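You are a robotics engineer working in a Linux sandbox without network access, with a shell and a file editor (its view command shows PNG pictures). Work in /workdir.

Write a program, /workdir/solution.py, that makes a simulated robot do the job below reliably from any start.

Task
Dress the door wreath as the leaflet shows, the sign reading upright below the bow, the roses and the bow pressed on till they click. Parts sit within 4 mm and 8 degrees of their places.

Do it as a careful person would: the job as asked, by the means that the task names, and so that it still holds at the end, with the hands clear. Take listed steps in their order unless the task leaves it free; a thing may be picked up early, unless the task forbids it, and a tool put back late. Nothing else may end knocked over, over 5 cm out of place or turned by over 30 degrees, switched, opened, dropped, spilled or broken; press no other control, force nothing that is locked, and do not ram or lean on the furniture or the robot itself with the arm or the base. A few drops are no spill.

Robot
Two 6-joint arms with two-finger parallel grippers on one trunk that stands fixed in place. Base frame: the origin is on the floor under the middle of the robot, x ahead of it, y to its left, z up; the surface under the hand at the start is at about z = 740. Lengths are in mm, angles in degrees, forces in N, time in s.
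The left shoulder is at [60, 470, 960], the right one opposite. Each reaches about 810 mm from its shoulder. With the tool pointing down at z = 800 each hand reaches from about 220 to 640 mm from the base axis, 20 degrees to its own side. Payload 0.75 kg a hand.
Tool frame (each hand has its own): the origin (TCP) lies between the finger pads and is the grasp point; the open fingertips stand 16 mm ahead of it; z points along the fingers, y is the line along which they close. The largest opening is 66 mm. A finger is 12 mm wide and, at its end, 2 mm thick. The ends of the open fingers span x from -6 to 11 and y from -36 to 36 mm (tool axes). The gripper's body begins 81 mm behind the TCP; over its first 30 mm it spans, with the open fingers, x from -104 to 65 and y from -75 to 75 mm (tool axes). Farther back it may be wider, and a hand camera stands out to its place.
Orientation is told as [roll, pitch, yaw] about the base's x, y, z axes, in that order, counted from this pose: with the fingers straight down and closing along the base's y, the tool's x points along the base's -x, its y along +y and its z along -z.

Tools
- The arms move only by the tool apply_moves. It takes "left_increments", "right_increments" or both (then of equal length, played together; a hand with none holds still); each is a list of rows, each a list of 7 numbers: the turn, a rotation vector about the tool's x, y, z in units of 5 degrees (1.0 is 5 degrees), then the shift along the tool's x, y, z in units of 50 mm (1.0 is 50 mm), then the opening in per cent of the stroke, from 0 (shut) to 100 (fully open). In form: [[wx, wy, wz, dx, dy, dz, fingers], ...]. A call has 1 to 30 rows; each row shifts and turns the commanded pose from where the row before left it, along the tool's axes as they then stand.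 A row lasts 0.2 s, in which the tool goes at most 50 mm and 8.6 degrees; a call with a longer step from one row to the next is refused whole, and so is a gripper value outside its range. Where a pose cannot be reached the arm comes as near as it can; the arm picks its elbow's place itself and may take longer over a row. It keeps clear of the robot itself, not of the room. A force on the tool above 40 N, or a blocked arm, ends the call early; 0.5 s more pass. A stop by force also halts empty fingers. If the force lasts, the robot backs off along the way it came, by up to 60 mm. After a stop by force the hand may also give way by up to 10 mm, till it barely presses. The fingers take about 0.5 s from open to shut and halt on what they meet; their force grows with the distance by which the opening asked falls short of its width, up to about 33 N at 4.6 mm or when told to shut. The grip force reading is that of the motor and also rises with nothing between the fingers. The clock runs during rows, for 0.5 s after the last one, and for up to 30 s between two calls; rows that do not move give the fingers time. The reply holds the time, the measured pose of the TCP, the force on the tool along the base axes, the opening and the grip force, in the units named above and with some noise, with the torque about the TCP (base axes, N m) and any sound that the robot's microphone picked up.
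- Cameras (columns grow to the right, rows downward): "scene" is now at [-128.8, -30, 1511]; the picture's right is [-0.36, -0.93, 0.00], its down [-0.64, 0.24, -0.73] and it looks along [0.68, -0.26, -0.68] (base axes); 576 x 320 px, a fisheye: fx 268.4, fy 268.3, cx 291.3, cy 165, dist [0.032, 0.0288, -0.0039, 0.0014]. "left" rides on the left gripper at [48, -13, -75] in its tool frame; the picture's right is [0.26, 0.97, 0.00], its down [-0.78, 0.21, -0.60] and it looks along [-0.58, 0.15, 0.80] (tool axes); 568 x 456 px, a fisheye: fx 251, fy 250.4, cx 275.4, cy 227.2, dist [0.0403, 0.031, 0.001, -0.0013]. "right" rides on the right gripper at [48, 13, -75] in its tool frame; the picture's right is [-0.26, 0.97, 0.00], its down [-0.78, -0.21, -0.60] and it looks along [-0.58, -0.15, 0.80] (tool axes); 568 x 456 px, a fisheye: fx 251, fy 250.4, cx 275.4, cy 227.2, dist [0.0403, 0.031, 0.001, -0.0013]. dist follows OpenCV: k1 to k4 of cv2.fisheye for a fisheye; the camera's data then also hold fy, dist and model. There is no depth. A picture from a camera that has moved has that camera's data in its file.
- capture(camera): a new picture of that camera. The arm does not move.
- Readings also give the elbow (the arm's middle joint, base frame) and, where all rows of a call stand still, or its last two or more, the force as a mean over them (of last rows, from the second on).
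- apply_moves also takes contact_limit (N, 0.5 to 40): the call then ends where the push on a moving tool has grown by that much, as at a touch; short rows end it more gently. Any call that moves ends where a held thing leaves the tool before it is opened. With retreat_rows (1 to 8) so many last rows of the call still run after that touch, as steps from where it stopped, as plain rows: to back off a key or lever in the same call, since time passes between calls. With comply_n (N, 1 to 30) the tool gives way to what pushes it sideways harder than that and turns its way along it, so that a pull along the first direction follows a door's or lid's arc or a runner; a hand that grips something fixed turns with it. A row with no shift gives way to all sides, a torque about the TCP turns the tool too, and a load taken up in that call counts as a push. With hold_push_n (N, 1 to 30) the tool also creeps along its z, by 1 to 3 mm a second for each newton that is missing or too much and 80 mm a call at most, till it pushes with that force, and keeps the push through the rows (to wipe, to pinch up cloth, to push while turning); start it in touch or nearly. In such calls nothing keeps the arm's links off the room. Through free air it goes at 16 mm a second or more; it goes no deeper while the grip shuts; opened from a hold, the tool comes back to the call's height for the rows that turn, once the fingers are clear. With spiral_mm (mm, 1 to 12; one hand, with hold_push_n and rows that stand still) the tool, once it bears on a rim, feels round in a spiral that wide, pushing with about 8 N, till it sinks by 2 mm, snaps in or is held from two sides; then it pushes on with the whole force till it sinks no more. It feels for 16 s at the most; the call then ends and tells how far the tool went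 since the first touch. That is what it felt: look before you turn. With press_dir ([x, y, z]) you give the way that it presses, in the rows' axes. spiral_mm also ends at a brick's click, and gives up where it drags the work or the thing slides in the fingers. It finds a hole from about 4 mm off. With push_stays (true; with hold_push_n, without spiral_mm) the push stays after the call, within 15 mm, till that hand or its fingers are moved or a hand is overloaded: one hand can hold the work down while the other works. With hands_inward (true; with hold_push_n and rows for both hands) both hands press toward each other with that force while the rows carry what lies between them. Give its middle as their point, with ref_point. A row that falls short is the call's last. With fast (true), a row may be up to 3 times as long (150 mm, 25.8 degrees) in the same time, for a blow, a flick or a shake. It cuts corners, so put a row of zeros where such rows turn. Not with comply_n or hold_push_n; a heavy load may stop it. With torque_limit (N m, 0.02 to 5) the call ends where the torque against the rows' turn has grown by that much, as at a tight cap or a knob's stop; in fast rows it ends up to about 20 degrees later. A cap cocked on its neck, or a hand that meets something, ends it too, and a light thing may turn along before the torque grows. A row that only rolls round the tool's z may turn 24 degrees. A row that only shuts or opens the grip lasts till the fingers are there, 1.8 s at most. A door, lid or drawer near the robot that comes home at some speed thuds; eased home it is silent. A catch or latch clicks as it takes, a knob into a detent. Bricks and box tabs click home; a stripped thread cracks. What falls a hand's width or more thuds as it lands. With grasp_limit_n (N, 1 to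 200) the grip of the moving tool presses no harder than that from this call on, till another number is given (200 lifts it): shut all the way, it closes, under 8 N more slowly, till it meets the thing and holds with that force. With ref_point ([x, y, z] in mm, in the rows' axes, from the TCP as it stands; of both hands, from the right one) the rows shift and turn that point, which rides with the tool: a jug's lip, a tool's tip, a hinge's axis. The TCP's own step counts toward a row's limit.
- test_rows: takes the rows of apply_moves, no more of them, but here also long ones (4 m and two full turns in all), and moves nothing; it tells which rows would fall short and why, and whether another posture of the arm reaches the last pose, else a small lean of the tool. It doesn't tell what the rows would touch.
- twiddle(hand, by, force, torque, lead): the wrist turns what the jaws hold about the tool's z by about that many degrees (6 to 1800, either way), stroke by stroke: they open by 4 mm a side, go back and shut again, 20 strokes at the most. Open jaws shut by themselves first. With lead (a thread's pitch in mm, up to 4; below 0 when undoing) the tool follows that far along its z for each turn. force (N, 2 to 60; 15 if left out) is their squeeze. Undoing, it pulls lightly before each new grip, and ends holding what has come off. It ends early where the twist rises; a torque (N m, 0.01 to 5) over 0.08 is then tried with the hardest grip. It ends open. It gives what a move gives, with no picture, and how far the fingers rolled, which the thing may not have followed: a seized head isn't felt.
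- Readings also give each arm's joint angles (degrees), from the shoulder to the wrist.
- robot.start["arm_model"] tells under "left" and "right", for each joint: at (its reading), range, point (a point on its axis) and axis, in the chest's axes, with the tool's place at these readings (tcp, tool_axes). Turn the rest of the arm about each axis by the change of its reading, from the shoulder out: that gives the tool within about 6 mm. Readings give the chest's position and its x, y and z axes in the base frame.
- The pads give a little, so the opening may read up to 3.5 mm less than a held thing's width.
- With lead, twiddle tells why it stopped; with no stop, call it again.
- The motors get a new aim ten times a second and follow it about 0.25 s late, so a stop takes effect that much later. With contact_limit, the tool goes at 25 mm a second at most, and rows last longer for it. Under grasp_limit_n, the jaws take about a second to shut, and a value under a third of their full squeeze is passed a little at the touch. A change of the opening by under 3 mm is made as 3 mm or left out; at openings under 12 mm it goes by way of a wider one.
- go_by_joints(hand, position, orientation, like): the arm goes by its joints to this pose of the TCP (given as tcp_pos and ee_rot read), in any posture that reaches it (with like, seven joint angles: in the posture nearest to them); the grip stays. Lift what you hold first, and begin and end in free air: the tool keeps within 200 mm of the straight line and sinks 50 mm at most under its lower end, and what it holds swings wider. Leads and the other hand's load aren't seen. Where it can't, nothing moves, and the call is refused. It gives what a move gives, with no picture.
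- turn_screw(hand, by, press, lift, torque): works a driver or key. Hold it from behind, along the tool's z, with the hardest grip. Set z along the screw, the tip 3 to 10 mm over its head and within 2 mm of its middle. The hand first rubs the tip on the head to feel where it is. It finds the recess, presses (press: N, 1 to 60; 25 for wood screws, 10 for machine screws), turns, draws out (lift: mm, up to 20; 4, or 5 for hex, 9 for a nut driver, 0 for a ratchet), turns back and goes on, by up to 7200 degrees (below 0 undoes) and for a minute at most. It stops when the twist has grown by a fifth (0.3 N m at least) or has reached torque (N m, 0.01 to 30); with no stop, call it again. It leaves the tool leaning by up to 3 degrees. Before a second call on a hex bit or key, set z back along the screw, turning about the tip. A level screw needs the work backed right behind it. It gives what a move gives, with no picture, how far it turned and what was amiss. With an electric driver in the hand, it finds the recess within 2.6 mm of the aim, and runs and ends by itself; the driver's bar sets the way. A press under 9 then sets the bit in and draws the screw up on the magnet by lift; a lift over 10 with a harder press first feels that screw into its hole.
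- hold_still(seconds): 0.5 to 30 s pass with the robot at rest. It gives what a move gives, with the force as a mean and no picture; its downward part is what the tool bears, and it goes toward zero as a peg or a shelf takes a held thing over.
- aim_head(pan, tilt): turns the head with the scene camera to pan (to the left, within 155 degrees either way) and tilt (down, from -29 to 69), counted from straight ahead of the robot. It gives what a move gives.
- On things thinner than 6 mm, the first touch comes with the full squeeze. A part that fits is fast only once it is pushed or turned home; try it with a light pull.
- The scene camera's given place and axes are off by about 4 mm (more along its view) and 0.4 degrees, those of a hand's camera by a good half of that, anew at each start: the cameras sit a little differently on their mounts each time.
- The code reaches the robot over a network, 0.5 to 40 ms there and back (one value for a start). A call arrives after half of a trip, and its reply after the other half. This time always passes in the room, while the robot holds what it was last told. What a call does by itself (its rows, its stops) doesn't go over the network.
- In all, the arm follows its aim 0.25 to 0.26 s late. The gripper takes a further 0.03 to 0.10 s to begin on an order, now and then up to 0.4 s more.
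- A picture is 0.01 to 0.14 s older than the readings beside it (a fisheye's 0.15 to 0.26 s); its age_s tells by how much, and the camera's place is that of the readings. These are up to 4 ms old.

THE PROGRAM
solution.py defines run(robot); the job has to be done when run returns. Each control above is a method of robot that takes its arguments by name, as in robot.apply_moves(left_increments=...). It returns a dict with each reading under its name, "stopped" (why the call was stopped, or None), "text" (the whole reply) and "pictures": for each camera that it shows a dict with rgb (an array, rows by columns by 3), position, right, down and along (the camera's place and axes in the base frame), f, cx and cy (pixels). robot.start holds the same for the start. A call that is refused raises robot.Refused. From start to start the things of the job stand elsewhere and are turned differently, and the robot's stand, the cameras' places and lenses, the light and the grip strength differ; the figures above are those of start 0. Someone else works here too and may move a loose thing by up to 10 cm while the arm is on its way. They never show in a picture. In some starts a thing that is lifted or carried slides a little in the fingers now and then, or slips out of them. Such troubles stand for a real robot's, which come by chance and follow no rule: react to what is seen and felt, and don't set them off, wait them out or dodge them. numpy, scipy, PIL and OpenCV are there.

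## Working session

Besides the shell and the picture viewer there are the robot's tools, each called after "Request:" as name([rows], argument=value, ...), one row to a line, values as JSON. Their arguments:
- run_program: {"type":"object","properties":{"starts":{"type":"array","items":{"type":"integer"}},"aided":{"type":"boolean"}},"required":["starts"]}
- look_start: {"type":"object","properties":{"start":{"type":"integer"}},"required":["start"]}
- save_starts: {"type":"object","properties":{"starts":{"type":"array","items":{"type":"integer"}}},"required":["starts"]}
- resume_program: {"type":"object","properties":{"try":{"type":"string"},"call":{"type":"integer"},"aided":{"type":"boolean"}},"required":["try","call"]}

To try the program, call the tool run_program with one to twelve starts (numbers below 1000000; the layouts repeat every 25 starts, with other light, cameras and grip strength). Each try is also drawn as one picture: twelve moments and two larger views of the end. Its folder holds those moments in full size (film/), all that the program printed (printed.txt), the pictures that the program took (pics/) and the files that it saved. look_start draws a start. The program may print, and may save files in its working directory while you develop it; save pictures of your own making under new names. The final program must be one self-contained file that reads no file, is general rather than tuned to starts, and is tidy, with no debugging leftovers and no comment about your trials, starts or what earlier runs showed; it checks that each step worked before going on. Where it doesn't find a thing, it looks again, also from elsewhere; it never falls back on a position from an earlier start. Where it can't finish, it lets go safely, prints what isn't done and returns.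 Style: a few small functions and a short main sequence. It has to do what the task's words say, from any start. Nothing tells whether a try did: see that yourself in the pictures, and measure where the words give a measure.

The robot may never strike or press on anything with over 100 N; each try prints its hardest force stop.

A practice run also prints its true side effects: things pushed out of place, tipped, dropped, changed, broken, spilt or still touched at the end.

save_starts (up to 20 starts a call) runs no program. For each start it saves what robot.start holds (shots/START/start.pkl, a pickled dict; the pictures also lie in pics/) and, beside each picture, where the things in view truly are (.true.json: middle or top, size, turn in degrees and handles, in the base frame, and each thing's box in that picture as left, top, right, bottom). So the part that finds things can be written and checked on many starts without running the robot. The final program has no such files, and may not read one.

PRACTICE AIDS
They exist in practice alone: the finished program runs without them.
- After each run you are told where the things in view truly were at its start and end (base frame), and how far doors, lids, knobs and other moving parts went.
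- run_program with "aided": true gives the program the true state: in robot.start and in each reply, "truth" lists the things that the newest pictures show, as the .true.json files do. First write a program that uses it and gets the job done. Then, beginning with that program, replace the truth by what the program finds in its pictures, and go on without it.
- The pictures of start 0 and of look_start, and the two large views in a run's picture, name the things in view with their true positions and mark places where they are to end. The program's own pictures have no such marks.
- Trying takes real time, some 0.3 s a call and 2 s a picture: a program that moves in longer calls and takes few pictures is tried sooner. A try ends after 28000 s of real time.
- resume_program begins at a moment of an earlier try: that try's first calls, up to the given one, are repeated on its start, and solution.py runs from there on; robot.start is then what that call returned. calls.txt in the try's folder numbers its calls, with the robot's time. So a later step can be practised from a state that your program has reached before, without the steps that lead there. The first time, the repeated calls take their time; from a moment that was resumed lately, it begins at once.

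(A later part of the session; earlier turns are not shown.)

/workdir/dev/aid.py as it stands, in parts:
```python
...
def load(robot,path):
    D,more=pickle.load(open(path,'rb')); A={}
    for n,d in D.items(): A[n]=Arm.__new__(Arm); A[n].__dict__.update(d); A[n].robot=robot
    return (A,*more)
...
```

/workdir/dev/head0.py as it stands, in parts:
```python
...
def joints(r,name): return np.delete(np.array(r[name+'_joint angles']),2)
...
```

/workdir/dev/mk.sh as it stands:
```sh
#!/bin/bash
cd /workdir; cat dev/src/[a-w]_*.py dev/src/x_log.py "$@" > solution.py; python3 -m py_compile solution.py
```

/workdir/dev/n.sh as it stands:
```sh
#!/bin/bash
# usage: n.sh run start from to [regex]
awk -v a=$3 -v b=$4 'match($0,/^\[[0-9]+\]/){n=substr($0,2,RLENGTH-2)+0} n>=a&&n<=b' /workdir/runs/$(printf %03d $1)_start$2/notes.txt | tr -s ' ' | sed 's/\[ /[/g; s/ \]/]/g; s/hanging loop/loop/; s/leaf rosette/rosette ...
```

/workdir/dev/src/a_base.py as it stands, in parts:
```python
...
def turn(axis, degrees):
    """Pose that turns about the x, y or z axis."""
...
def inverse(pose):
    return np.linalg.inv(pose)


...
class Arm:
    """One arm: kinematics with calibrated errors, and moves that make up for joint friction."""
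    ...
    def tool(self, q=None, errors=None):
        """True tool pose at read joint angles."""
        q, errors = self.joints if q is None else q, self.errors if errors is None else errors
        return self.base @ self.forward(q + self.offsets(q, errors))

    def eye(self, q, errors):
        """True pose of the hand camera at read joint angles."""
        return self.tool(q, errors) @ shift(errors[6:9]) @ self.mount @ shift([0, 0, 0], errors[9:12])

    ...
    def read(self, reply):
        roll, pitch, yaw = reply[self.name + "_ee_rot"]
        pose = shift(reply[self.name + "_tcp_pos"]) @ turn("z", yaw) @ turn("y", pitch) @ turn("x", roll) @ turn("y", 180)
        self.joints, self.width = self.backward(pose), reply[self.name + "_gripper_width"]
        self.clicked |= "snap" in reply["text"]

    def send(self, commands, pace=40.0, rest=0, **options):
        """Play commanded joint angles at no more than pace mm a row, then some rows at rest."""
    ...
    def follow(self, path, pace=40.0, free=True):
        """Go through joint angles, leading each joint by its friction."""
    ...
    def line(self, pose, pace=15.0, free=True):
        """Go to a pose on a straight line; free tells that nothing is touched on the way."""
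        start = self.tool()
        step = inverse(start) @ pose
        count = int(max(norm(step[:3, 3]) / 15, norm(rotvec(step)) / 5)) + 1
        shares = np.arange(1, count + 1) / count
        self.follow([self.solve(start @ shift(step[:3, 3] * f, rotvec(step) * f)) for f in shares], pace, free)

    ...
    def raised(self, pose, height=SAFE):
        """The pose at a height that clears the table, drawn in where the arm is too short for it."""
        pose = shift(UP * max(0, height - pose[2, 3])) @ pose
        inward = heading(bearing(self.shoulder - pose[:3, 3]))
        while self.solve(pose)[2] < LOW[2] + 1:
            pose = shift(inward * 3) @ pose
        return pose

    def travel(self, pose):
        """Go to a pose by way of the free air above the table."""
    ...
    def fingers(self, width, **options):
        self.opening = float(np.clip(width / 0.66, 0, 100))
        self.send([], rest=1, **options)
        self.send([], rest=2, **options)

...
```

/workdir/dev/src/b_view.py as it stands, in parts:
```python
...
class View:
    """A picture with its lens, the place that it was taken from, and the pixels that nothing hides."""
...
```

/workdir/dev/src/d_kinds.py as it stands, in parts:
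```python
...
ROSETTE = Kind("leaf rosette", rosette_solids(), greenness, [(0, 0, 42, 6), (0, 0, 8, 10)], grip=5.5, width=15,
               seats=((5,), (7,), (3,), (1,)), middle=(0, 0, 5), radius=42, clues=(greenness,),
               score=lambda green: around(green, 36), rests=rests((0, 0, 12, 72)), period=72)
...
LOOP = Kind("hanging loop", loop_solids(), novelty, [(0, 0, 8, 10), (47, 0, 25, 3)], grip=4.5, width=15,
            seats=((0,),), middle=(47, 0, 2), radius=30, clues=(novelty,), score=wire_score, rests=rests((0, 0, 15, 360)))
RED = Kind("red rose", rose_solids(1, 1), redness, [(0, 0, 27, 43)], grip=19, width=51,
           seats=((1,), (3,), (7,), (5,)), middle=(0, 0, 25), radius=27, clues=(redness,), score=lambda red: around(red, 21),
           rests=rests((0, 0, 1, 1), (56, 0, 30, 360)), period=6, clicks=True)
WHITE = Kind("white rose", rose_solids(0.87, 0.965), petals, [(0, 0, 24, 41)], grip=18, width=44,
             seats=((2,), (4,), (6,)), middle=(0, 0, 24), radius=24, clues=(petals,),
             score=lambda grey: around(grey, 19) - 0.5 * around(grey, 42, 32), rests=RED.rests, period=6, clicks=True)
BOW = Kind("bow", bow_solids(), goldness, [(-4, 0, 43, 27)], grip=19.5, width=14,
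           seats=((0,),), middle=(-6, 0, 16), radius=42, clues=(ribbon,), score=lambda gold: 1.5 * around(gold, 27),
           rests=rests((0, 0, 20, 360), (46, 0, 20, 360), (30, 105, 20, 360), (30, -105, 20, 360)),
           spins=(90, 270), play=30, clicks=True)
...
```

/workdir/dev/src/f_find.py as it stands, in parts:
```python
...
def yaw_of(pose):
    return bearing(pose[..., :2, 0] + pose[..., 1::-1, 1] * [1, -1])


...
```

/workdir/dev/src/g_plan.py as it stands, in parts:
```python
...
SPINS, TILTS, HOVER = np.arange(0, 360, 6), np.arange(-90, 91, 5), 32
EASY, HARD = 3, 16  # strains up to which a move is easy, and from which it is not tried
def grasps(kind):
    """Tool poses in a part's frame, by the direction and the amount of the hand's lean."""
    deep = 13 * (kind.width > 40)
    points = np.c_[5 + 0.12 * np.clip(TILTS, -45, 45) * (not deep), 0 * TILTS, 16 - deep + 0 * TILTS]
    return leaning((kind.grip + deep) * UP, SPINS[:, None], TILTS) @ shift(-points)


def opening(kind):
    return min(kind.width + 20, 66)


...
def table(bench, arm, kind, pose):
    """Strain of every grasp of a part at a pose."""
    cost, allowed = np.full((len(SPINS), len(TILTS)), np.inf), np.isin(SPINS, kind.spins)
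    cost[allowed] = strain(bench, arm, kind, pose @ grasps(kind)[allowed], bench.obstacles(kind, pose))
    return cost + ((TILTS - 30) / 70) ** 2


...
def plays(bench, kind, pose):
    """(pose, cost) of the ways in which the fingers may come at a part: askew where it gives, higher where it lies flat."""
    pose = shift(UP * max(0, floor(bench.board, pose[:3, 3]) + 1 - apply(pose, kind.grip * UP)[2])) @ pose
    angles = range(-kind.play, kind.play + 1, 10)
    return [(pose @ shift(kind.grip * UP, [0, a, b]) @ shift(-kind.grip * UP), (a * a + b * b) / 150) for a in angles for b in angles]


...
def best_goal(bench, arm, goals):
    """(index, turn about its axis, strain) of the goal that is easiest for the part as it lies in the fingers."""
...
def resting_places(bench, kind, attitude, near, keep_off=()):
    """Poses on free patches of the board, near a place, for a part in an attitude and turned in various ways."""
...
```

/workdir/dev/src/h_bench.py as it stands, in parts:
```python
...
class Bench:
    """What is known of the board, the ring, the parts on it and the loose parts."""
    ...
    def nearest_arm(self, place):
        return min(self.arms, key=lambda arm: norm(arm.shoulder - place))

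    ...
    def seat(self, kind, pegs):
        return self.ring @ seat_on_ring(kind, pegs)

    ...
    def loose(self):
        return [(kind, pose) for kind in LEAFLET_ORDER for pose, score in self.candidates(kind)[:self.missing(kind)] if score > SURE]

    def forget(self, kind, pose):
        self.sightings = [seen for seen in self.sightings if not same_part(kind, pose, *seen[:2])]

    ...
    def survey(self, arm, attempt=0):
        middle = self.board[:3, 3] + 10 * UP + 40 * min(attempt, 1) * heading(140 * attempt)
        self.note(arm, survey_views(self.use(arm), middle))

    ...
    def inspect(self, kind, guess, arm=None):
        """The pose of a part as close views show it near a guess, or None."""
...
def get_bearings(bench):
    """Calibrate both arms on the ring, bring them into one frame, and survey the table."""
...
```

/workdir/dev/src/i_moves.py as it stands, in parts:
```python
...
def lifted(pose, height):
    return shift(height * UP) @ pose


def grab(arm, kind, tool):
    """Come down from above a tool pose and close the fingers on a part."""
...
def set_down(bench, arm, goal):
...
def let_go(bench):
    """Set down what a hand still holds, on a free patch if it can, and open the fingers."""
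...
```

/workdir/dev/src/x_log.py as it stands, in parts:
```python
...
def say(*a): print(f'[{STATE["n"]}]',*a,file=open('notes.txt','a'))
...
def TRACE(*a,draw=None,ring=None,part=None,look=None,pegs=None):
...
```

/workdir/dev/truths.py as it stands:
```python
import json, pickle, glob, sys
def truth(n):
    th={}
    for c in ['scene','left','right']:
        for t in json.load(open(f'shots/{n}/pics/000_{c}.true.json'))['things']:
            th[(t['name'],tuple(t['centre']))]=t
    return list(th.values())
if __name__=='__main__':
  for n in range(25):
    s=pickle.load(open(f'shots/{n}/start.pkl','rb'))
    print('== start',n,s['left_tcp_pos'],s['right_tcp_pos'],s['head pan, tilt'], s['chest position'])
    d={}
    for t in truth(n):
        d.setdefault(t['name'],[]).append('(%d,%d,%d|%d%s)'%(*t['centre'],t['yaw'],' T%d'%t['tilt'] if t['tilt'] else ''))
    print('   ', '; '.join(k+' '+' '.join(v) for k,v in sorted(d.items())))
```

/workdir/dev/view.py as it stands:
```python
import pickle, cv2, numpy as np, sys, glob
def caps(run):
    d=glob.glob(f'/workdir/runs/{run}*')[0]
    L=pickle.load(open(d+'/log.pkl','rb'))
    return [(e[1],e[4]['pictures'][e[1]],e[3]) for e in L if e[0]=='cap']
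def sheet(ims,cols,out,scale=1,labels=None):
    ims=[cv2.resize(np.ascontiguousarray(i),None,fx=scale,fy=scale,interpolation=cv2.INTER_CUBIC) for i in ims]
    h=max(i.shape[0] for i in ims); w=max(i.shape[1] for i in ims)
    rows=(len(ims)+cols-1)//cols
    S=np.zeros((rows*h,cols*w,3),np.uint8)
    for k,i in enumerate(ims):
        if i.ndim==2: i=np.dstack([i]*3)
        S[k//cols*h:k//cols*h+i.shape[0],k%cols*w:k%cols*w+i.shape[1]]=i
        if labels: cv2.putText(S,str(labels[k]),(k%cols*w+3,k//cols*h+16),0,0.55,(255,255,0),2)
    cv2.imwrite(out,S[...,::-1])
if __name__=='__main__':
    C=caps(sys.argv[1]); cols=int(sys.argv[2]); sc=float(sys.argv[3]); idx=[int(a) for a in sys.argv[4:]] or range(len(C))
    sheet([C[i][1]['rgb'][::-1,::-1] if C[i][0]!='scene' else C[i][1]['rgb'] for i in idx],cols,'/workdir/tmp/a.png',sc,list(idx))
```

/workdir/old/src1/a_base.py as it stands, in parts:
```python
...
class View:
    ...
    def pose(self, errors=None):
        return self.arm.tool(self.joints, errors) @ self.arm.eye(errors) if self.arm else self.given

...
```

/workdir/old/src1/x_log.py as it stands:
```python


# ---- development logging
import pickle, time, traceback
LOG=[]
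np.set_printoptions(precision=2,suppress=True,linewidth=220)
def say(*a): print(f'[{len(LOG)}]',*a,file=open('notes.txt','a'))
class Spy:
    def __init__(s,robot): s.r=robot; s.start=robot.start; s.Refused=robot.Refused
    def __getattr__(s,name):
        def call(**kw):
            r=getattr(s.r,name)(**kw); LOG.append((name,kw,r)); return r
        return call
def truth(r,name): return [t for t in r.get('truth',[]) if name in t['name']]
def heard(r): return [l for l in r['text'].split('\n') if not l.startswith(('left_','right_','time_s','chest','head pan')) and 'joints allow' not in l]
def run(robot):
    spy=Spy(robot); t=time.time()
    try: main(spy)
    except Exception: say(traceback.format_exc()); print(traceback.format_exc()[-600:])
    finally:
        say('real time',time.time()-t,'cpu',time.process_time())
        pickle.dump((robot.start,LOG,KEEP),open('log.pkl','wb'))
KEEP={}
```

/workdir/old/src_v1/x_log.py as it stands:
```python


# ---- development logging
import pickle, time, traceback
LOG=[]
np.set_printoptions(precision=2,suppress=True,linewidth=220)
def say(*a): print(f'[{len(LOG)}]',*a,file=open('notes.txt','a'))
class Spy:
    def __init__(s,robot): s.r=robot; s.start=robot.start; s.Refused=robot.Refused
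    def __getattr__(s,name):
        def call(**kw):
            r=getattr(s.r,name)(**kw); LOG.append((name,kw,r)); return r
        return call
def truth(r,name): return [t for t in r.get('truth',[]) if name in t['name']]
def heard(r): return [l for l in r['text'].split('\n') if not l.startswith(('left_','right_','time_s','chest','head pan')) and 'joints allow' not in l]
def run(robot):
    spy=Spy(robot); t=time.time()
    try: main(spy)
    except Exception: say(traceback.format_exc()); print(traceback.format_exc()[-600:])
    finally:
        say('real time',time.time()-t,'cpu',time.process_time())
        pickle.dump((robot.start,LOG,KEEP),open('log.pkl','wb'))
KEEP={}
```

View /workdir/tmp/a.png

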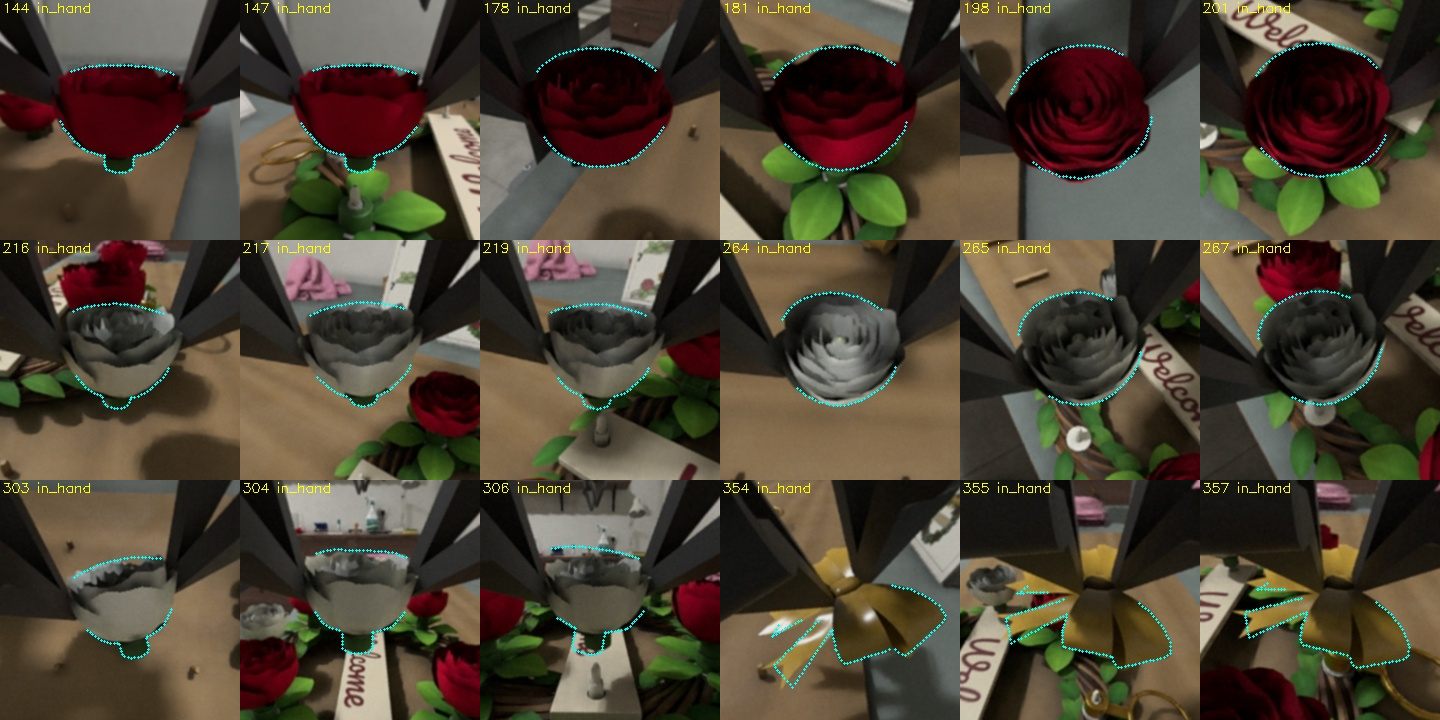

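```bash
cd /workdir; cat > dev/e12.py <<'E'
def main(robot):
    bench=KEEP['bench']=Bench(robot); get_bearings(bench); R=STATE['ring']
    fix=R@turn('z',45*np.rint((yaw_of(bench.ring)-yaw_of(R))/45))@inverse(bench.ring)
    for a in bench.arms: a.base=fix@a.base
    bench.ring=fix@bench.ring; bench.board=fix@bench.board
    rng=np.random.default_rng(int(robot.start['left_tcp_pos'][0]*10)); OUT=[]; REC=[]
    def look(a):
        a.send([],rest=1); r=robot.capture(camera=a.name); v=View(r['pictures'][a.name],a)
        REC.append(((r['pictures'][a.name]['rgb'],v.pose,v.focus,v.centre,v.dist,(a.name,v.tool,a.width)),r['truth'])); return v
    Arm.look=look
    for n,kind in enumerate([RED,WHITE,BOW,LOOP,RED,WHITE,BOW,LOOP,ROSETTE,RED,WHITE,BOW,WHITE]):
        try:
            C=[p for k,p in bench.loose() if k is kind]
            if not C: bench.survey(bench.arms[kind is ROSETTE]); C=[p for k,p in bench.loose() if k is kind]
            if not C: continue
            REC[:]=[]; pose=bench.inspect(kind,C[rng.integers(len(C))])
            if pose is None: continue
            close=list(REC); arm=bench.nearest_arm(pose[:3,3]); want=rng.choice([30,35,40,45]) if kind.width>40 or kind is BOW else rng.choice([15,25,35,45])
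            cost,aim_,i=min(((c.min(),a_,c.argmin()) for a_,e in plays(bench,kind,pose) for c in [table(bench,arm,kind,a_)+e+((TILTS-want)/6)**2+rng.random((60,1))]),key=lambda o:o[0])
            if cost>30: say('no grasp',kind.name); continue
            grasp=grasps(kind).reshape(-1,4,4)[i]; tool=aim_@grasp
            arm.fingers(opening(kind)); arm.travel(arm.raised(tool)); REC[:]=[]; arm.look(); arm.line(lifted(tool,HOVER),25); v=arm.look(); pre=list(REC)
            grab(arm,kind,tool); closed=arm.tool(); held=inverse(grasp if kind.play else inverse(pose)@closed); arm.load,arm.held=kind,held
            bench.forget(kind,pose); REC[:]=[]; arm.look()
            arm.line(arm.raised(arm.tool(),arm.tool()[2,3]+HOVER),10,free=False); arm.look()
            arm.line(arm.raised(arm.tool())); q=arm.joints.copy(); arm.look()
            arm.follow([q+[0,0,0,0,22,0]]); arm.look(); arm.follow([q+[0,0,0,-28*np.sign(q[3]),10,0]]); arm.look(); arm.follow([q])
            goals=[(bench.seat(kind,(p,)),rng.random()*2) for p in range(8)]; i,like,c=best_goal(bench,arm,goals)
            if c<HARD: arm.travel(lifted(goals[i][0]@like,19 if kind.clicks else 30)@inverse(held)); arm.look()
            OUT.append(dict(kind=kind.name,pose=pose,close=close,pre=pre,closed=closed,grasp=grasp,aim=aim_,hand=list(REC),errors=arm.errors))
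            goals=[(p,rng.random()*2) for p in resting_places(bench,kind,np.eye(4),arm.shoulder*[7.5,0.6,0.8]+rng.normal(0,50,3))]; i,like,c=best_goal(bench,arm,goals)
            set_down(bench,arm,goals[i][0]@like); arm.look(); TRACE('after set down',kind.name,c,part=(kind,goals[i][0]@like))
        except Trouble as t:
            TRACE('TROUBLE',t); let_go(bench)
        pickle.dump(OUT,open('hand.pkl','wb'))
E
dev/mk.sh dev/e12.py
```

```text
(no output)
```

Request:
run_program(starts=[0,3,5,8,13,16,21], aided=true)

```text
start 0: the program ran to its end; ended at 1063 s after 857 calls; force stops 0; side effects: wr red4 on the floor; picture: runs/023_start0/film.png
truly, at the start (base frame, mm): vine ring middle [490.0, -70.0, 772.0], turned -90.0 degrees; leaf rosette middle [638.0, 267.0, 754.0], turned 117.0 degrees; leaf rosette middle [617.0, 141.0, 754.0], turned -65.0 degrees; leaf rosette middle [496.0, 292.0, 754.0], turned 13.0 degrees; leaf rosette middle [504.0, 144.0, 754.0], turned -15.0 degrees; welcome sign middle [380.0, 195.0, 761.0], turned -90.0 degrees; hanging loop middle [612.0, -270.0, 754.0], turned -90.0 degrees; red rose head middle [365.0, -260.0, 771.0], turned -90.0 degrees; red rose head middle [412.0, -381.0, 771.0], turned 167.0 degrees; red rose head middle [587.0, -456.0, 771.0], turned -92.0 degrees; red rose head middle [511.0, -537.0, 762.0], turned -33.0 degrees; white rose head middle [526.0, -352.0, 769.0], turned -52.0 degrees; white rose head middle [437.0, -257.0, 769.0], turned -11.0 degrees; white rose head middle [399.0, -524.0, 760.0], turned 123.0 degrees; gold bow middle [665.0, -381.0, 763.0], turned 179.0 degrees; wreath board middle [495.0, -70.0, 749.0], turned -90.0 degrees
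truly, at the end (base frame, mm): vine ring middle [490.0, -70.0, 772.0], turned -90.0 degrees; leaf rosette middle [638.0, 267.0, 754.0], turned 117.0 degrees; leaf rosette middle [617.0, 141.0, 754.0], turned -65.0 degrees; leaf rosette middle [496.0, 292.0, 754.0], turned 13.0 degrees; leaf rosette middle [507.0, 110.0, 754.0], turned -16.0 degrees; welcome sign middle [380.0, 195.0, 761.0], turned -90.0 degrees; hanging loop middle [476.0, -67.0, 754.0], turned -161.0 degrees; red rose head middle [365.0, -260.0, 771.0], turned -91.0 degrees; red rose head middle [586.0, -298.0, 771.0], turned -41.0 degrees; red rose head middle [587.0, -456.0, 771.0], turned -92.0 degrees; red rose head middle [214.0, -318.0, 19.0], turned -160.0 degrees; white rose head middle [526.0, -352.0, 769.0], turned -52.0 degrees; white rose head middle [467.0, -379.0, 766.0], turned 27.0 degrees; white rose head middle [409.0, -389.0, 769.0], turned -26.0 degrees; gold bow middle [349.0, -189.0, 763.0], turned 145.0 degrees; folded pink t-shirt middle [495.0, 475.0, 771.0], turned -89.0 degrees
850 the fingers did not close on the white rose as they should

start 3: the program ran to its end; ended at 1100 s after 913 calls; force stops 0; side effects: none; picture: runs/023_start3/film.png
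truly, at the start (base frame, mm): vine ring middle [490.0, 80.0, 772.0], turned -90.0 degrees; leaf rosette middle [668.0, 433.0, 754.0], turned 80.0 degrees; leaf rosette middle [640.0, 305.0, 754.0], turned -126.0 degrees; leaf rosette middle [487.0, 436.0, 754.0], turned -106.0 degrees; leaf rosette middle [504.0, 294.0, 754.0], turned -15.0 degrees; welcome sign middle [380.0, 345.0, 761.0], turned -90.0 degrees; hanging loop middle [612.0, -120.0, 754.0], turned -90.0 degrees; red rose head middle [365.0, -110.0, 771.0], turned -90.0 degrees; red rose head middle [473.0, -193.0, 771.0], turned -21.0 degrees; red rose head middle [343.0, -231.0, 771.0], turned 87.0 degrees; red rose head middle [593.0, -405.0, 762.0], turned 6.0 degrees; white rose head middle [440.0, -417.0, 760.0], turned 34.0 degrees; white rose head middle [513.0, -99.0, 769.0], turned 55.0 degrees; white rose head middle [447.0, -280.0, 769.0], turned -90.0 degrees; gold bow middle [649.0, -258.0, 763.0], turned 45.0 degrees; wreath board middle [495.0, 80.0, 749.0], turned -90.0 degrees
truly, at the end (base frame, mm): vine ring middle [490.0, 80.0, 772.0], turned -90.0 degrees; leaf rosette middle [668.0, 433.0, 754.0], turned 80.0 degrees; leaf rosette middle [640.0, 305.0, 754.0], turned -126.0 degrees; leaf rosette middle [490.0, 407.0, 754.0], turned -91.0 degrees; leaf rosette middle [504.0, 294.0, 754.0], turned -15.0 degrees; welcome sign middle [380.0, 345.0, 761.0], turned -90.0 degrees; hanging loop middle [598.0, -292.0, 754.0], turned -60.0 degrees; red rose head middle [365.0, -110.0, 771.0], turned -90.0 degrees; red rose head middle [406.0, -247.0, 771.0], turned 98.0 degrees; red rose head middle [410.0, -166.0, 771.0], turned 120.0 degrees; red rose head middle [593.0,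 -405.0, 762.0], turned 6.0 degrees; white rose head middle [588.0, -170.0, 769.0], turned -75.0 degrees; white rose head middle [498.0, -147.0, 769.0], turned 68.0 degrees; white rose head middle [348.0, -228.0, 769.0], turned 85.0 degrees; gold bow middle [499.0, -240.0, 763.0], turned 90.0 degrees; folded pink t-shirt middle [495.0, 625.0, 771.0], turned -89.0 degrees
296 the right arm stopped short: stopped in row 15 (right hand): the held thing left the tool; the commanded pose is now the measured one

start 5: the program ran to its end; ended at 1156 s after 952 calls; force stops 0; side effects: none; picture: runs/023_start5/film.png
truly, at the start (base frame, mm): vine ring middle [413.0, 27.0, 772.0], turned -95.0 degrees; leaf rosette middle [656.0, 193.0, 754.0], turned 3.0 degrees; leaf rosette middle [617.0, -11.0, 754.0], turned -100.0 degrees; leaf rosette middle [503.0, 362.0, 754.0], turned -40.0 degrees; leaf rosette middle [504.0, 244.0, 754.0], turned -15.0 degrees; welcome sign middle [380.0, 295.0, 761.0], turned -90.0 degrees; hanging loop middle [609.0, -132.0, 754.0], turned -71.0 degrees; red rose head middle [365.0, -160.0, 771.0], turned -90.0 degrees; red rose head middle [460.0, -235.0, 771.0], turned 105.0 degrees; red rose head middle [324.0, -351.0, 771.0], turned 156.0 degrees; red rose head middle [583.0, -390.0, 759.0], turned 66.0 degrees; white rose head middle [365.0, -245.0, 769.0], turned -90.0 degrees; white rose head middle [496.0, -156.0, 769.0], turned 101.0 degrees; white rose head middle [416.0, -418.0, 760.0], turned 135.0 degrees; gold bow middle [621.0, -275.0, 763.0], turned -36.0 degrees; wreath board middle [495.0, 30.0, 749.0], turned -90.0 degrees
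truly, at the end (base frame, mm): vine ring middle [413.0, 27.0, 772.0], turned -95.0 degrees; leaf rosette middle [656.0, 193.0, 754.0], turned 3.0 degrees; leaf rosette middle [617.0, -11.0, 754.0], turned -101.0 degrees; leaf rosette middle [503.0, 362.0, 754.0], turned -40.0 degrees; leaf rosette middle [480.0, 209.0, 754.0], turned -25.0 degrees; welcome sign middle [380.0, 295.0, 761.0], turned -90.0 degrees; hanging loop middle [610.0, -183.0, 754.0], turned -60.0 degrees; red rose head middle [365.0, -160.0, 771.0], turned -90.0 degrees; red rose head middle [570.0, -286.0, 771.0], turned -127.0 degrees; red rose head middle [324.0, -351.0, 771.0], turned 156.0 degrees; white rose head middle [580.0, -107.0, 769.0], turned -165.0 degrees; white rose head middle [498.0, -199.0, 769.0], turned -138.0 degrees; white rose head middle [490.0, -287.0, 769.0], turned 107.0 degrees; gold bow middle [605.0, 346.0, 763.0], turned -152.0 degrees; folded pink t-shirt middle [495.0, 575.0, 771.0], turned -89.0 degrees; folded pink t-shirt middle [505.0, 579.0, 750.0], turned -91.0 degrees

start 8: the program ran to its end; ended at 1120 s after 903 calls; force stops 0; side effects: none; picture: runs/023_start8/film.png
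truly, at the start (base frame, mm): vine ring middle [490.0, 38.0, 772.0], turned -87.0 degrees; leaf rosette middle [651.0, 393.0, 754.0], turned -180.0 degrees; leaf rosette middle [646.0, 262.0, 754.0], turned -2.0 degrees; leaf rosette middle [477.0, 391.0, 754.0], turned 81.0 degrees; leaf rosette middle [535.0, 283.0, 754.0], turned -178.0 degrees; welcome sign middle [368.0, 298.0, 761.0], turned -87.0 degrees; hanging loop middle [611.0, -139.0, 754.0], turned 125.0 degrees; red rose head middle [341.0, -150.0, 771.0], turned 173.0 degrees; red rose head middle [432.0, -421.0, 762.0], turned 161.0 degrees; red rose head middle [338.0, -474.0, 762.0], turned -106.0 degrees; red rose head middle [552.0, -273.0, 771.0], turned -88.0 degrees; white rose head middle [342.0, -256.0, 769.0], turned 67.0 degrees; white rose head middle [502.0, -168.0, 769.0], turned -21.0 degrees; white rose head middle [412.0, -242.0, 769.0], turned 92.0 degrees; gold bow middle [656.0, -304.0, 763.0], turned 74.0 degrees; wreath board middle [495.0, 38.0, 749.0], turned -87.0 degrees
truly, at the end (base frame, mm): vine ring middle [490.0, 38.0, 772.0], turned -87.0 degrees; leaf rosette middle [651.0, 393.0, 754.0], turned -180.0 degrees; leaf rosette middle [646.0, 262.0, 754.0], turned -2.0 degrees; leaf rosette middle [600.0, 183.0, 754.0], turned -21.0 degrees; leaf rosette middle [535.0, 283.0, 754.0], turned -178.0 degrees; welcome sign middle [368.0, 298.0, 761.0], turned -87.0 degrees; hanging loop middle [632.0, -336.0, 754.0], turned 40.0 degrees; red rose head middle [341.0, -150.0, 771.0], turned 173.0 degrees; red rose head middle [432.0, -421.0, 762.0], turned 161.0 degrees; red rose head middle [602.0, -291.0, 771.0], turned 158.0 degrees; red rose head middle [403.0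, -104.0, 771.0], turned -156.0 degrees; white rose head middle [588.0, -196.0, 769.0], turned 79.0 degrees; white rose head middle [415.0, -174.0, 769.0], turned -71.0 degrees; white rose head middle [423.0, -332.0, 769.0], turned -61.0 degrees; gold bow middle [508.0, -277.0, 763.0], turned 117.0 degrees; folded pink t-shirt middle [495.0, 576.0, 771.0], turned -89.0 degrees
584 the right arm stopped short: stopped in row 6 (right hand): the held thing left the tool; the commanded pose is now the measured one
820 the right arm stopped short: out of reach

start 13: the program ran to its end; ended at 1142 s after 917 calls; force stops 0; side effects: none; picture: runs/023_start13/film.png
truly, at the start (base frame, mm): vine ring middle [490.0, -20.0, 772.0], turned -90.0 degrees; leaf rosette middle [668.0, 348.0, 754.0], turned 98.0 degrees; leaf rosette middle [642.0, 173.0, 754.0], turned -139.0 degrees; leaf rosette middle [490.0, 345.0, 754.0], turned 176.0 degrees; leaf rosette middle [504.0, 194.0, 754.0], turned -15.0 degrees; welcome sign middle [380.0, 245.0, 761.0], turned -90.0 degrees; hanging loop middle [612.0, -220.0, 754.0], turned -90.0 degrees; red rose head middle [365.0, -210.0, 771.0], turned -90.0 degrees; red rose head middle [424.0, -294.0, 771.0], turned -120.0 degrees; red rose head middle [354.0, -440.0, 759.0], turned -173.0 degrees; red rose head middle [559.0, -517.0, 762.0], turned -171.0 degrees; white rose head middle [516.0, -291.0, 769.0], turned -86.0 degrees; white rose head middle [450.0, -210.0, 769.0], turned -90.0 degrees; white rose head middle [447.0, -380.0, 769.0], turned -90.0 degrees; gold bow middle [633.0, -332.0, 763.0], turned -167.0 degrees; wreath board middle [495.0, -20.0, 749.0], turned -90.0 degrees
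truly, at the end (base frame, mm): vine ring middle [490.0, -20.0, 772.0], turned -90.0 degrees; leaf rosette middle [668.0, 348.0, 754.0], turned 98.0 degrees; leaf rosette middle [642.0, 173.0, 754.0], turned -139.0 degrees; leaf rosette middle [490.0, 345.0, 754.0], turned 176.0 degrees; leaf rosette middle [549.0, 174.0, 754.0], turned 82.0 degrees; welcome sign middle [380.0, 245.0, 761.0], turned -90.0 degrees; hanging loop middle [349.0, -128.0, 754.0], turned -140.0 degrees; red rose head middle [598.0, -166.0, 771.0], turned -6.0 degrees; red rose head middle [424.0, -294.0, 771.0], turned -120.0 degrees; red rose head middle [386.0, -348.0, 771.0], turned -163.0 degrees; red rose head middle [559.0, -517.0, 762.0], turned -171.0 degrees; white rose head middle [408.0, -219.0, 769.0], turned -88.0 degrees; white rose head middle [499.0, -229.0, 769.0], turned 131.0 degrees; white rose head middle [447.0, -380.0, 769.0], turned -90.0 degrees; gold bow middle [557.0, -251.0, 763.0], turned -96.0 degrees; wreath board middle [495.0, -20.0, 749.0], turned -90.0 degrees
849 the fingers did not close on the bow as they should

start 16: the program ran to its end; ended at 1028 s after 855 calls; force stops 0; side effects: none; picture: runs/023_start16/film.png
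truly, at the start (base frame, mm): vine ring middle [440.0, 130.0, 772.0], turned -90.0 degrees; leaf rosette middle [730.0, 396.0, 745.0], turned 110.0 degrees; leaf rosette middle [596.0, 350.0, 754.0], turned -61.0 degrees; leaf rosette middle [451.0, 477.0, 754.0], turned 63.0 degrees; leaf rosette middle [454.0, 344.0, 754.0], turned -15.0 degrees; welcome sign middle [330.0, 395.0, 761.0], turned -90.0 degrees; hanging loop middle [554.0, -62.0, 754.0], turned 48.0 degrees; red rose head middle [322.0, -39.0, 771.0], turned 107.0 degrees; red rose head middle [400.0, -145.0, 771.0], turned -90.0 degrees; red rose head middle [301.0, -329.0, 762.0], turned 106.0 degrees; red rose head middle [479.0, -342.0, 762.0], turned -3.0 degrees; white rose head middle [315.0, -145.0, 769.0], turned -90.0 degrees; white rose head middle [456.0, -38.0, 769.0], turned 105.0 degrees; white rose head middle [388.0, -221.0, 769.0], turned -85.0 degrees; gold bow middle [592.0, -201.0, 763.0], turned -100.0 degrees; wreath board middle [445.0, 130.0, 749.0], turned -90.0 degrees
truly, at the end (base frame, mm): vine ring middle [440.0, 130.0, 772.0], turned -90.0 degrees; leaf rosette middle [553.0, 476.0, 754.0], turned -160.0 degrees; leaf rosette middle [596.0, 350.0, 754.0], turned -61.0 degrees; leaf rosette middle [451.0, 477.0, 754.0], turned 63.0 degrees; leaf rosette middle [454.0, 344.0, 754.0], turned -15.0 degrees; welcome sign middle [330.0, 395.0, 761.0], turned -90.0 degrees; hanging loop middle [311.0, -9.0, 754.0], turned -11.0 degrees; red rose head middle [508.0, -94.0, 771.0], turned -9.0 degrees; red rose head middle [438.0, -107.0, 771.0], turned 45.0 degrees; red rose head middle [301.0, -329.0, 762.0], turned 106.0 degrees; red rose head middle [328.0,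 -188.0, 771.0], turned -164.0 degrees; white rose head middle [548.0, -239.0, 769.0], turned 70.0 degrees; white rose head middle [456.0, -38.0, 769.0], turned 105.0 degrees; white rose head middle [388.0, -221.0, 769.0], turned -85.0 degrees; gold bow middle [356.0, -104.0, 763.0], turned 180.0 degrees; folded pink t-shirt middle [445.0, 675.0, 771.0], turned -89.0 degrees

start 21: the program ran to its end; ended at 1220 s after 980 calls; force stops 0; side effects: none; picture: runs/023_start21/film.png
truly, at the start (base frame, mm): vine ring middle [422.0, 10.0, 772.0], turned 179.0 degrees; leaf rosette middle [633.0, 397.0, 754.0], turned -112.0 degrees; leaf rosette middle [636.0, 224.0, 754.0], turned 160.0 degrees; leaf rosette middle [501.0, 398.0, 754.0], turned -154.0 degrees; leaf rosette middle [504.0, 244.0, 754.0], turned -15.0 degrees; welcome sign middle [380.0, 295.0, 761.0], turned -90.0 degrees; hanging loop middle [626.0, 100.0, 754.0], turned -36.0 degrees; red rose head middle [382.0, -167.0, 771.0], turned 0.0 degrees; red rose head middle [450.0, -245.0, 771.0], turned -90.0 degrees; red rose head middle [322.0, -422.0, 762.0], turned -6.0 degrees; red rose head middle [547.0, -198.0, 771.0], turned 108.0 degrees; white rose head middle [331.0, -255.0, 769.0], turned 62.0 degrees; white rose head middle [450.0, -160.0, 769.0], turned -90.0 degrees; white rose head middle [493.0, -425.0, 760.0], turned 127.0 degrees; gold bow middle [633.0, -316.0, 763.0], turned -54.0 degrees; wreath board middle [495.0, 30.0, 749.0], turned -90.0 degrees
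truly, at the end (base frame, mm): vine ring middle [422.0, 10.0, 772.0], turned 179.0 degrees; leaf rosette middle [633.0, 397.0, 754.0], turned -112.0 degrees; leaf rosette middle [634.0, 217.0, 754.0], turned 157.0 degrees; leaf rosette middle [501.0, 398.0, 754.0], turned -154.0 degrees; leaf rosette middle [504.0, 244.0, 754.0], turned -15.0 degrees; welcome sign middle [380.0, 295.0, 761.0], turned -90.0 degrees; hanging loop middle [547.0, 147.0, 754.0], turned -121.0 degrees; red rose head middle [382.0, -167.0, 771.0], turned 0.0 degrees; red rose head middle [639.0, -208.0, 771.0], turned -21.0 degrees; red rose head middle [568.0, -290.0, 771.0], turned -180.0 degrees; red rose head middle [547.0, -198.0, 771.0], turned 108.0 degrees; white rose head middle [488.0, -286.0, 769.0], turned -123.0 degrees; white rose head middle [558.0, -105.0, 769.0], turned -37.0 degrees; white rose head middle [407.0, -291.0, 769.0], turned -20.0 degrees; gold bow middle [588.0, 314.0, 763.0], turned 125.0 degrees; folded pink t-shirt middle [495.0, 575.0, 771.0], turned -89.0 degrees
```

```bash
cd /workdir; dev/n.sh 23 0 128 900 'after|>>|TROU|grab red|inspect red|no grasp' | cut -c1-140 | head -30; for s in 3 8 13; do dev/n.sh 23 $s 128 999 '>>|TROU' | cut -c1-100; done; cat runs/023_start*/notes.txt | grep "after set" | awk '{print $5,$(NF-2)}' | sort | uniq -c
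```

```text
[143] inspect red rose 0.63 [512.4 -535.1 739.3] 1 77 parterr [1.4 1.9 -0.7] T 0 yaw 2 #5
[159] grab red rose 51.2 [0.7 0.6 -0.1] [-23.1 34.9 109.2 63.9 42 -129.4]
[194] after set down red rose 1.64 parterr [-1.4 2.8 0] T 0 yaw 0
[259] after set down white rose 1.1 parterr [-4.4 1.8 -0] T 0 yaw -2
[325] after set down bow 1.26 parterr [-4.6 3.1 0.4] T 0 yaw -1
[387] after set down loop 3.71 parterr [-3.2 3.8 1.3] T 1 yaw -2
[402] inspect red rose 0.63 [412.4 -379.6 748.7] 1 -133 parterr [0.4 1.4 -0.3] T 0 yaw 0 #17
[415] grab red rose 51.0 [0.5 -0 -1.7] [31.3 31.5 110 -38.7 59.4 135.7]
[450] after set down red rose 2.27 parterr [1.6 1.8 -0.2] T 0 yaw -1
[515] after set down white rose 3.3 parterr [-2.4 1.8 0] T 0 yaw 2
[596] after set down loop 3.09 parterr [0.4 3.7 1.3] T 1 yaw 11
[663] after set down rosette 1.61 parterr [2.7 0.6 0.5] T 0 yaw -2
[679] inspect red rose 0.61 [468.3 -307.9 748.4] 1 8 parterr [-0.7 1.1 -0.6] T 0 yaw 2 #32
[698] grab red rose 51.5 [1.2 1.2 0.8] [34.9 37.8 93.9 -35.7 60.5 118.6]
[737] >> ['heard: thud'] None
[740] after set down red rose 0.85 parterr [-17.4 83.8 0.4] T 0 yaw 1
[804] after set down white rose 1.81 parterr [-0.4 0.8 0] T 0 yaw 2
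[850] TROUBLE the fingers did not close on the white rose as they should
[296] >> [] stopped in row 15 (right hand): the held thing left the tool; the commanded pose is now 
[296] TROUBLE the right arm stopped short: stopped in row 15 (right hand): the held thing left the t
[584] >> [] stopped in row 6 (right hand): the held thing left the tool; the commanded pose is now t
[584] TROUBLE the right arm stopped short: stopped in row 6 (right hand): the held thing left the to
[820] TROUBLE the right arm stopped short: out of reach
[849] TROUBLE the fingers did not close on the bow as they should
     13 bow 0
     13 hanging 1
      7 leaf 0
     21 red 0
     27 white 0
```

View /workdir/runs/023_start0/film.png

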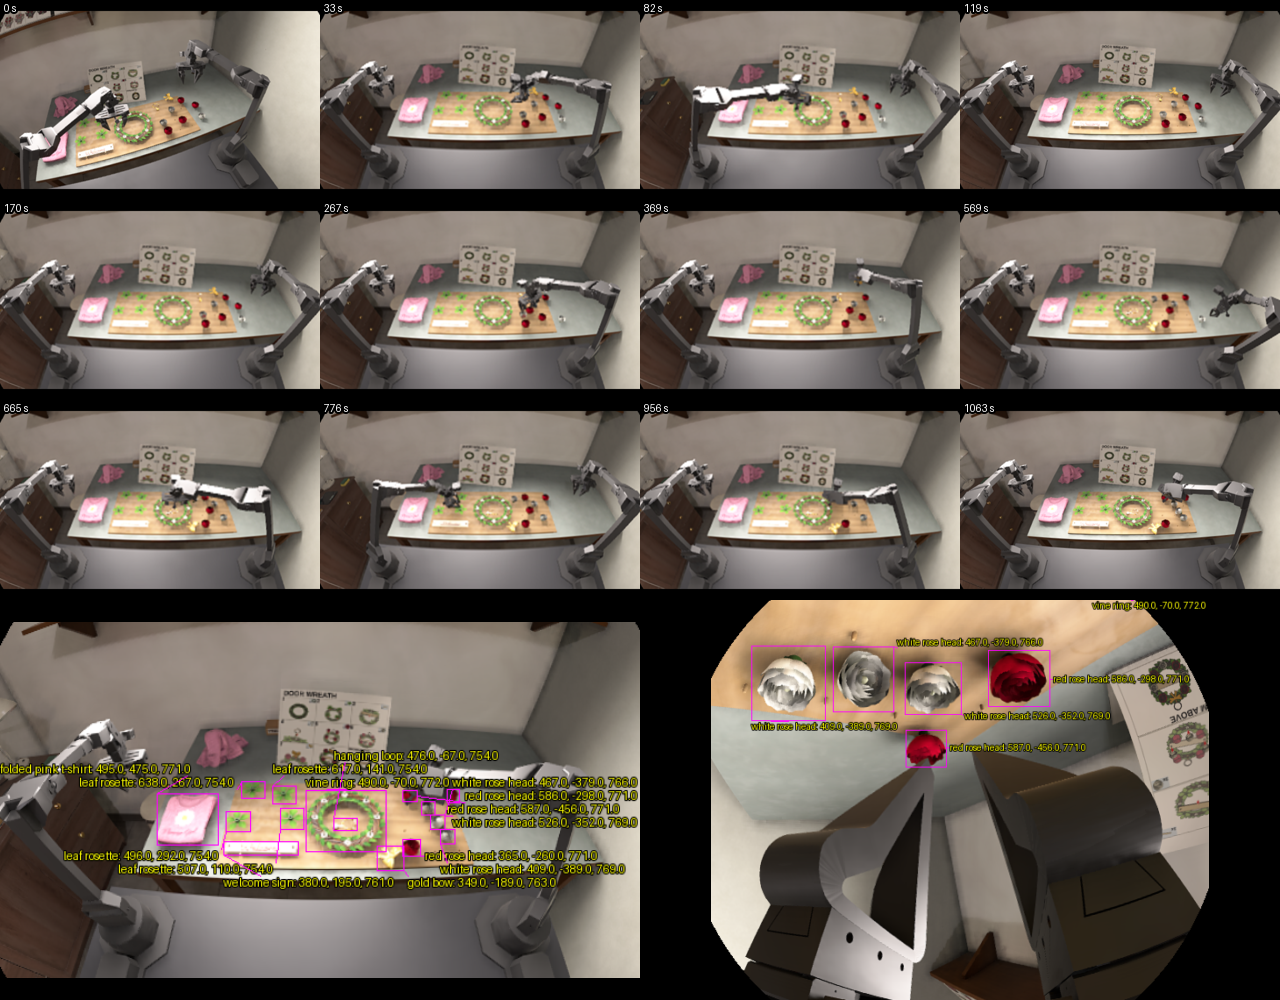

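```bash
cd /workdir; dev/n.sh 23 0 698 742; cat > tmp/t.py <<'E'
exec(open('/workdir/dev/lib.py').read())
L=pickle.load(open('runs/023_start0/log.pkl','rb'))
for i in range(722,741):
    n,kw,r=L[i]
    print(i+1,n,len(kw.get('right_increments',[])),r['time_s'],r['right_tcp_pos'],r['right_ee_rot'],r['right_wrist_force'],r['right_gripper_width'],[(t['centre'],t['tilt']) for t in r.get('truth',[]) if 'red' in t['name']] if n=='capture' else '')
E
python3 tmp/t.py; ls runs/023_start0/pics | sed -n '1,4p'; ls runs/023_start0/pics | wc -l
```

```text
[698] grab red rose 51.5 [1.2 1.2 0.8] [34.9 37.8 93.9 -35.7 60.5 118.6]
[737] >> ['heard: thud'] None
[740] after set down red rose 0.85 parterr [-17.4 83.8 0.4] T 0 yaw 1
723 apply_moves 5 895.8 [348.8, -161.9, 810.6] [-1.0, -32.2, -27.0] [-8.5, -5.4, 26.5] 51.5 
724 apply_moves 4 897.2 [356.8, -165.5, 805.8] [0.2, -31.7, -28.8] [-1.1, -1.9, 27.0] 51.8 
725 apply_moves 4 898.5 [357.7, -166.3, 805.2] [0.5, -31.9, -29.6] [-2.4, -4.6, 31.9] 51.0 
726 apply_moves 4 900.1 [357.4, -166.0, 804.2] [0.1, -32.0, -29.5] [0.1, -4.9, 36.9] 51.2 
727 apply_moves 3 901.2 [356.5, -166.3, 803.4] [-0.4, -31.8, -29.0] [3.6, -2.5, 36.4] 51.2 
728 apply_moves 3 903.2 [336.9, -175.0, 775.4] [-4.7, -30.1, -27.8] [4.1, 3.3, 13.3] 44.5 
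729 apply_moves 7 905.1 [341.2, -171.8, 785.5] [-3.9, -30.3, -26.8] [1.3, 0.3, -4.5] 44.5 
730 apply_moves 5 906.6 [347.6, -170.1, 794.8] [-2.5, -30.9, -27.6] [0.3, -0.6, -5.3] 44.5 
731 apply_moves 2 907.8 [350.5, -166.7, 797.8] [-1.2, -31.5, -28.6] [-0.6, -0.5, -3.8] 44.5 
732 apply_moves 3 908.9 [350.4, -166.8, 794.3] [-1.9, -32.0, -27.4] [-5.8, -2.7, 17.9] 44.5 
733 apply_moves 3 910.1 [350.8, -164.8, 794.5] [-1.8, -32.2, -26.7] [-4.3, -0.1, 21.8] 44.5 
734 apply_moves 1 911.0 [351.8, -163.7, 794.4] [-1.5, -32.2, -26.7] [-3.0, -1.8, 17.3] 53.2 
735 apply_moves 2 912.0 [352.0, -163.7, 794.4] [-1.5, -32.2, -26.7] [-3.3, -1.7, 16.5] 53.2 
736 apply_moves 1 912.9 [351.1, -161.0, 794.7] [-1.1, -32.1, -26.5] [-2.2, 1.6, 17.7] 65.8 
737 apply_moves 2 913.8 [351.1, -161.0, 794.7] [-1.1, -32.1, -26.5] [-2.7, 1.8, 16.4] 65.8 
738 apply_moves 7 915.8 [351.7, -162.5, 826.9] [-0.9, -32.4, -26.9] [0.2, 0.6, -3.8] 66.1 
739 apply_moves 1 916.5 [351.8, -162.1, 827.6] [-0.8, -32.4, -27.0] [-0.1, 0.4, -4.4] 66.1 
000_left.json
000_left.png
000_right.json
000_right.png
360Traceback (most recent call last):
  File "/workdir/tmp/t.py", line 5, in <module>
    print(i+1,n,len(kw.get('right_increments',[])),r['time_s'],r['right_tcp_pos'],r['right_ee_rot'],r['right_wrist_force'],r['right_gripper_width'],[(t['centre'],t['tilt']) for t in r.get('truth',[]) if 'red' in t['name']] if n=='capture' else '')
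                                                   ~^^^^^^^^^^
KeyError: 'time_s'
```

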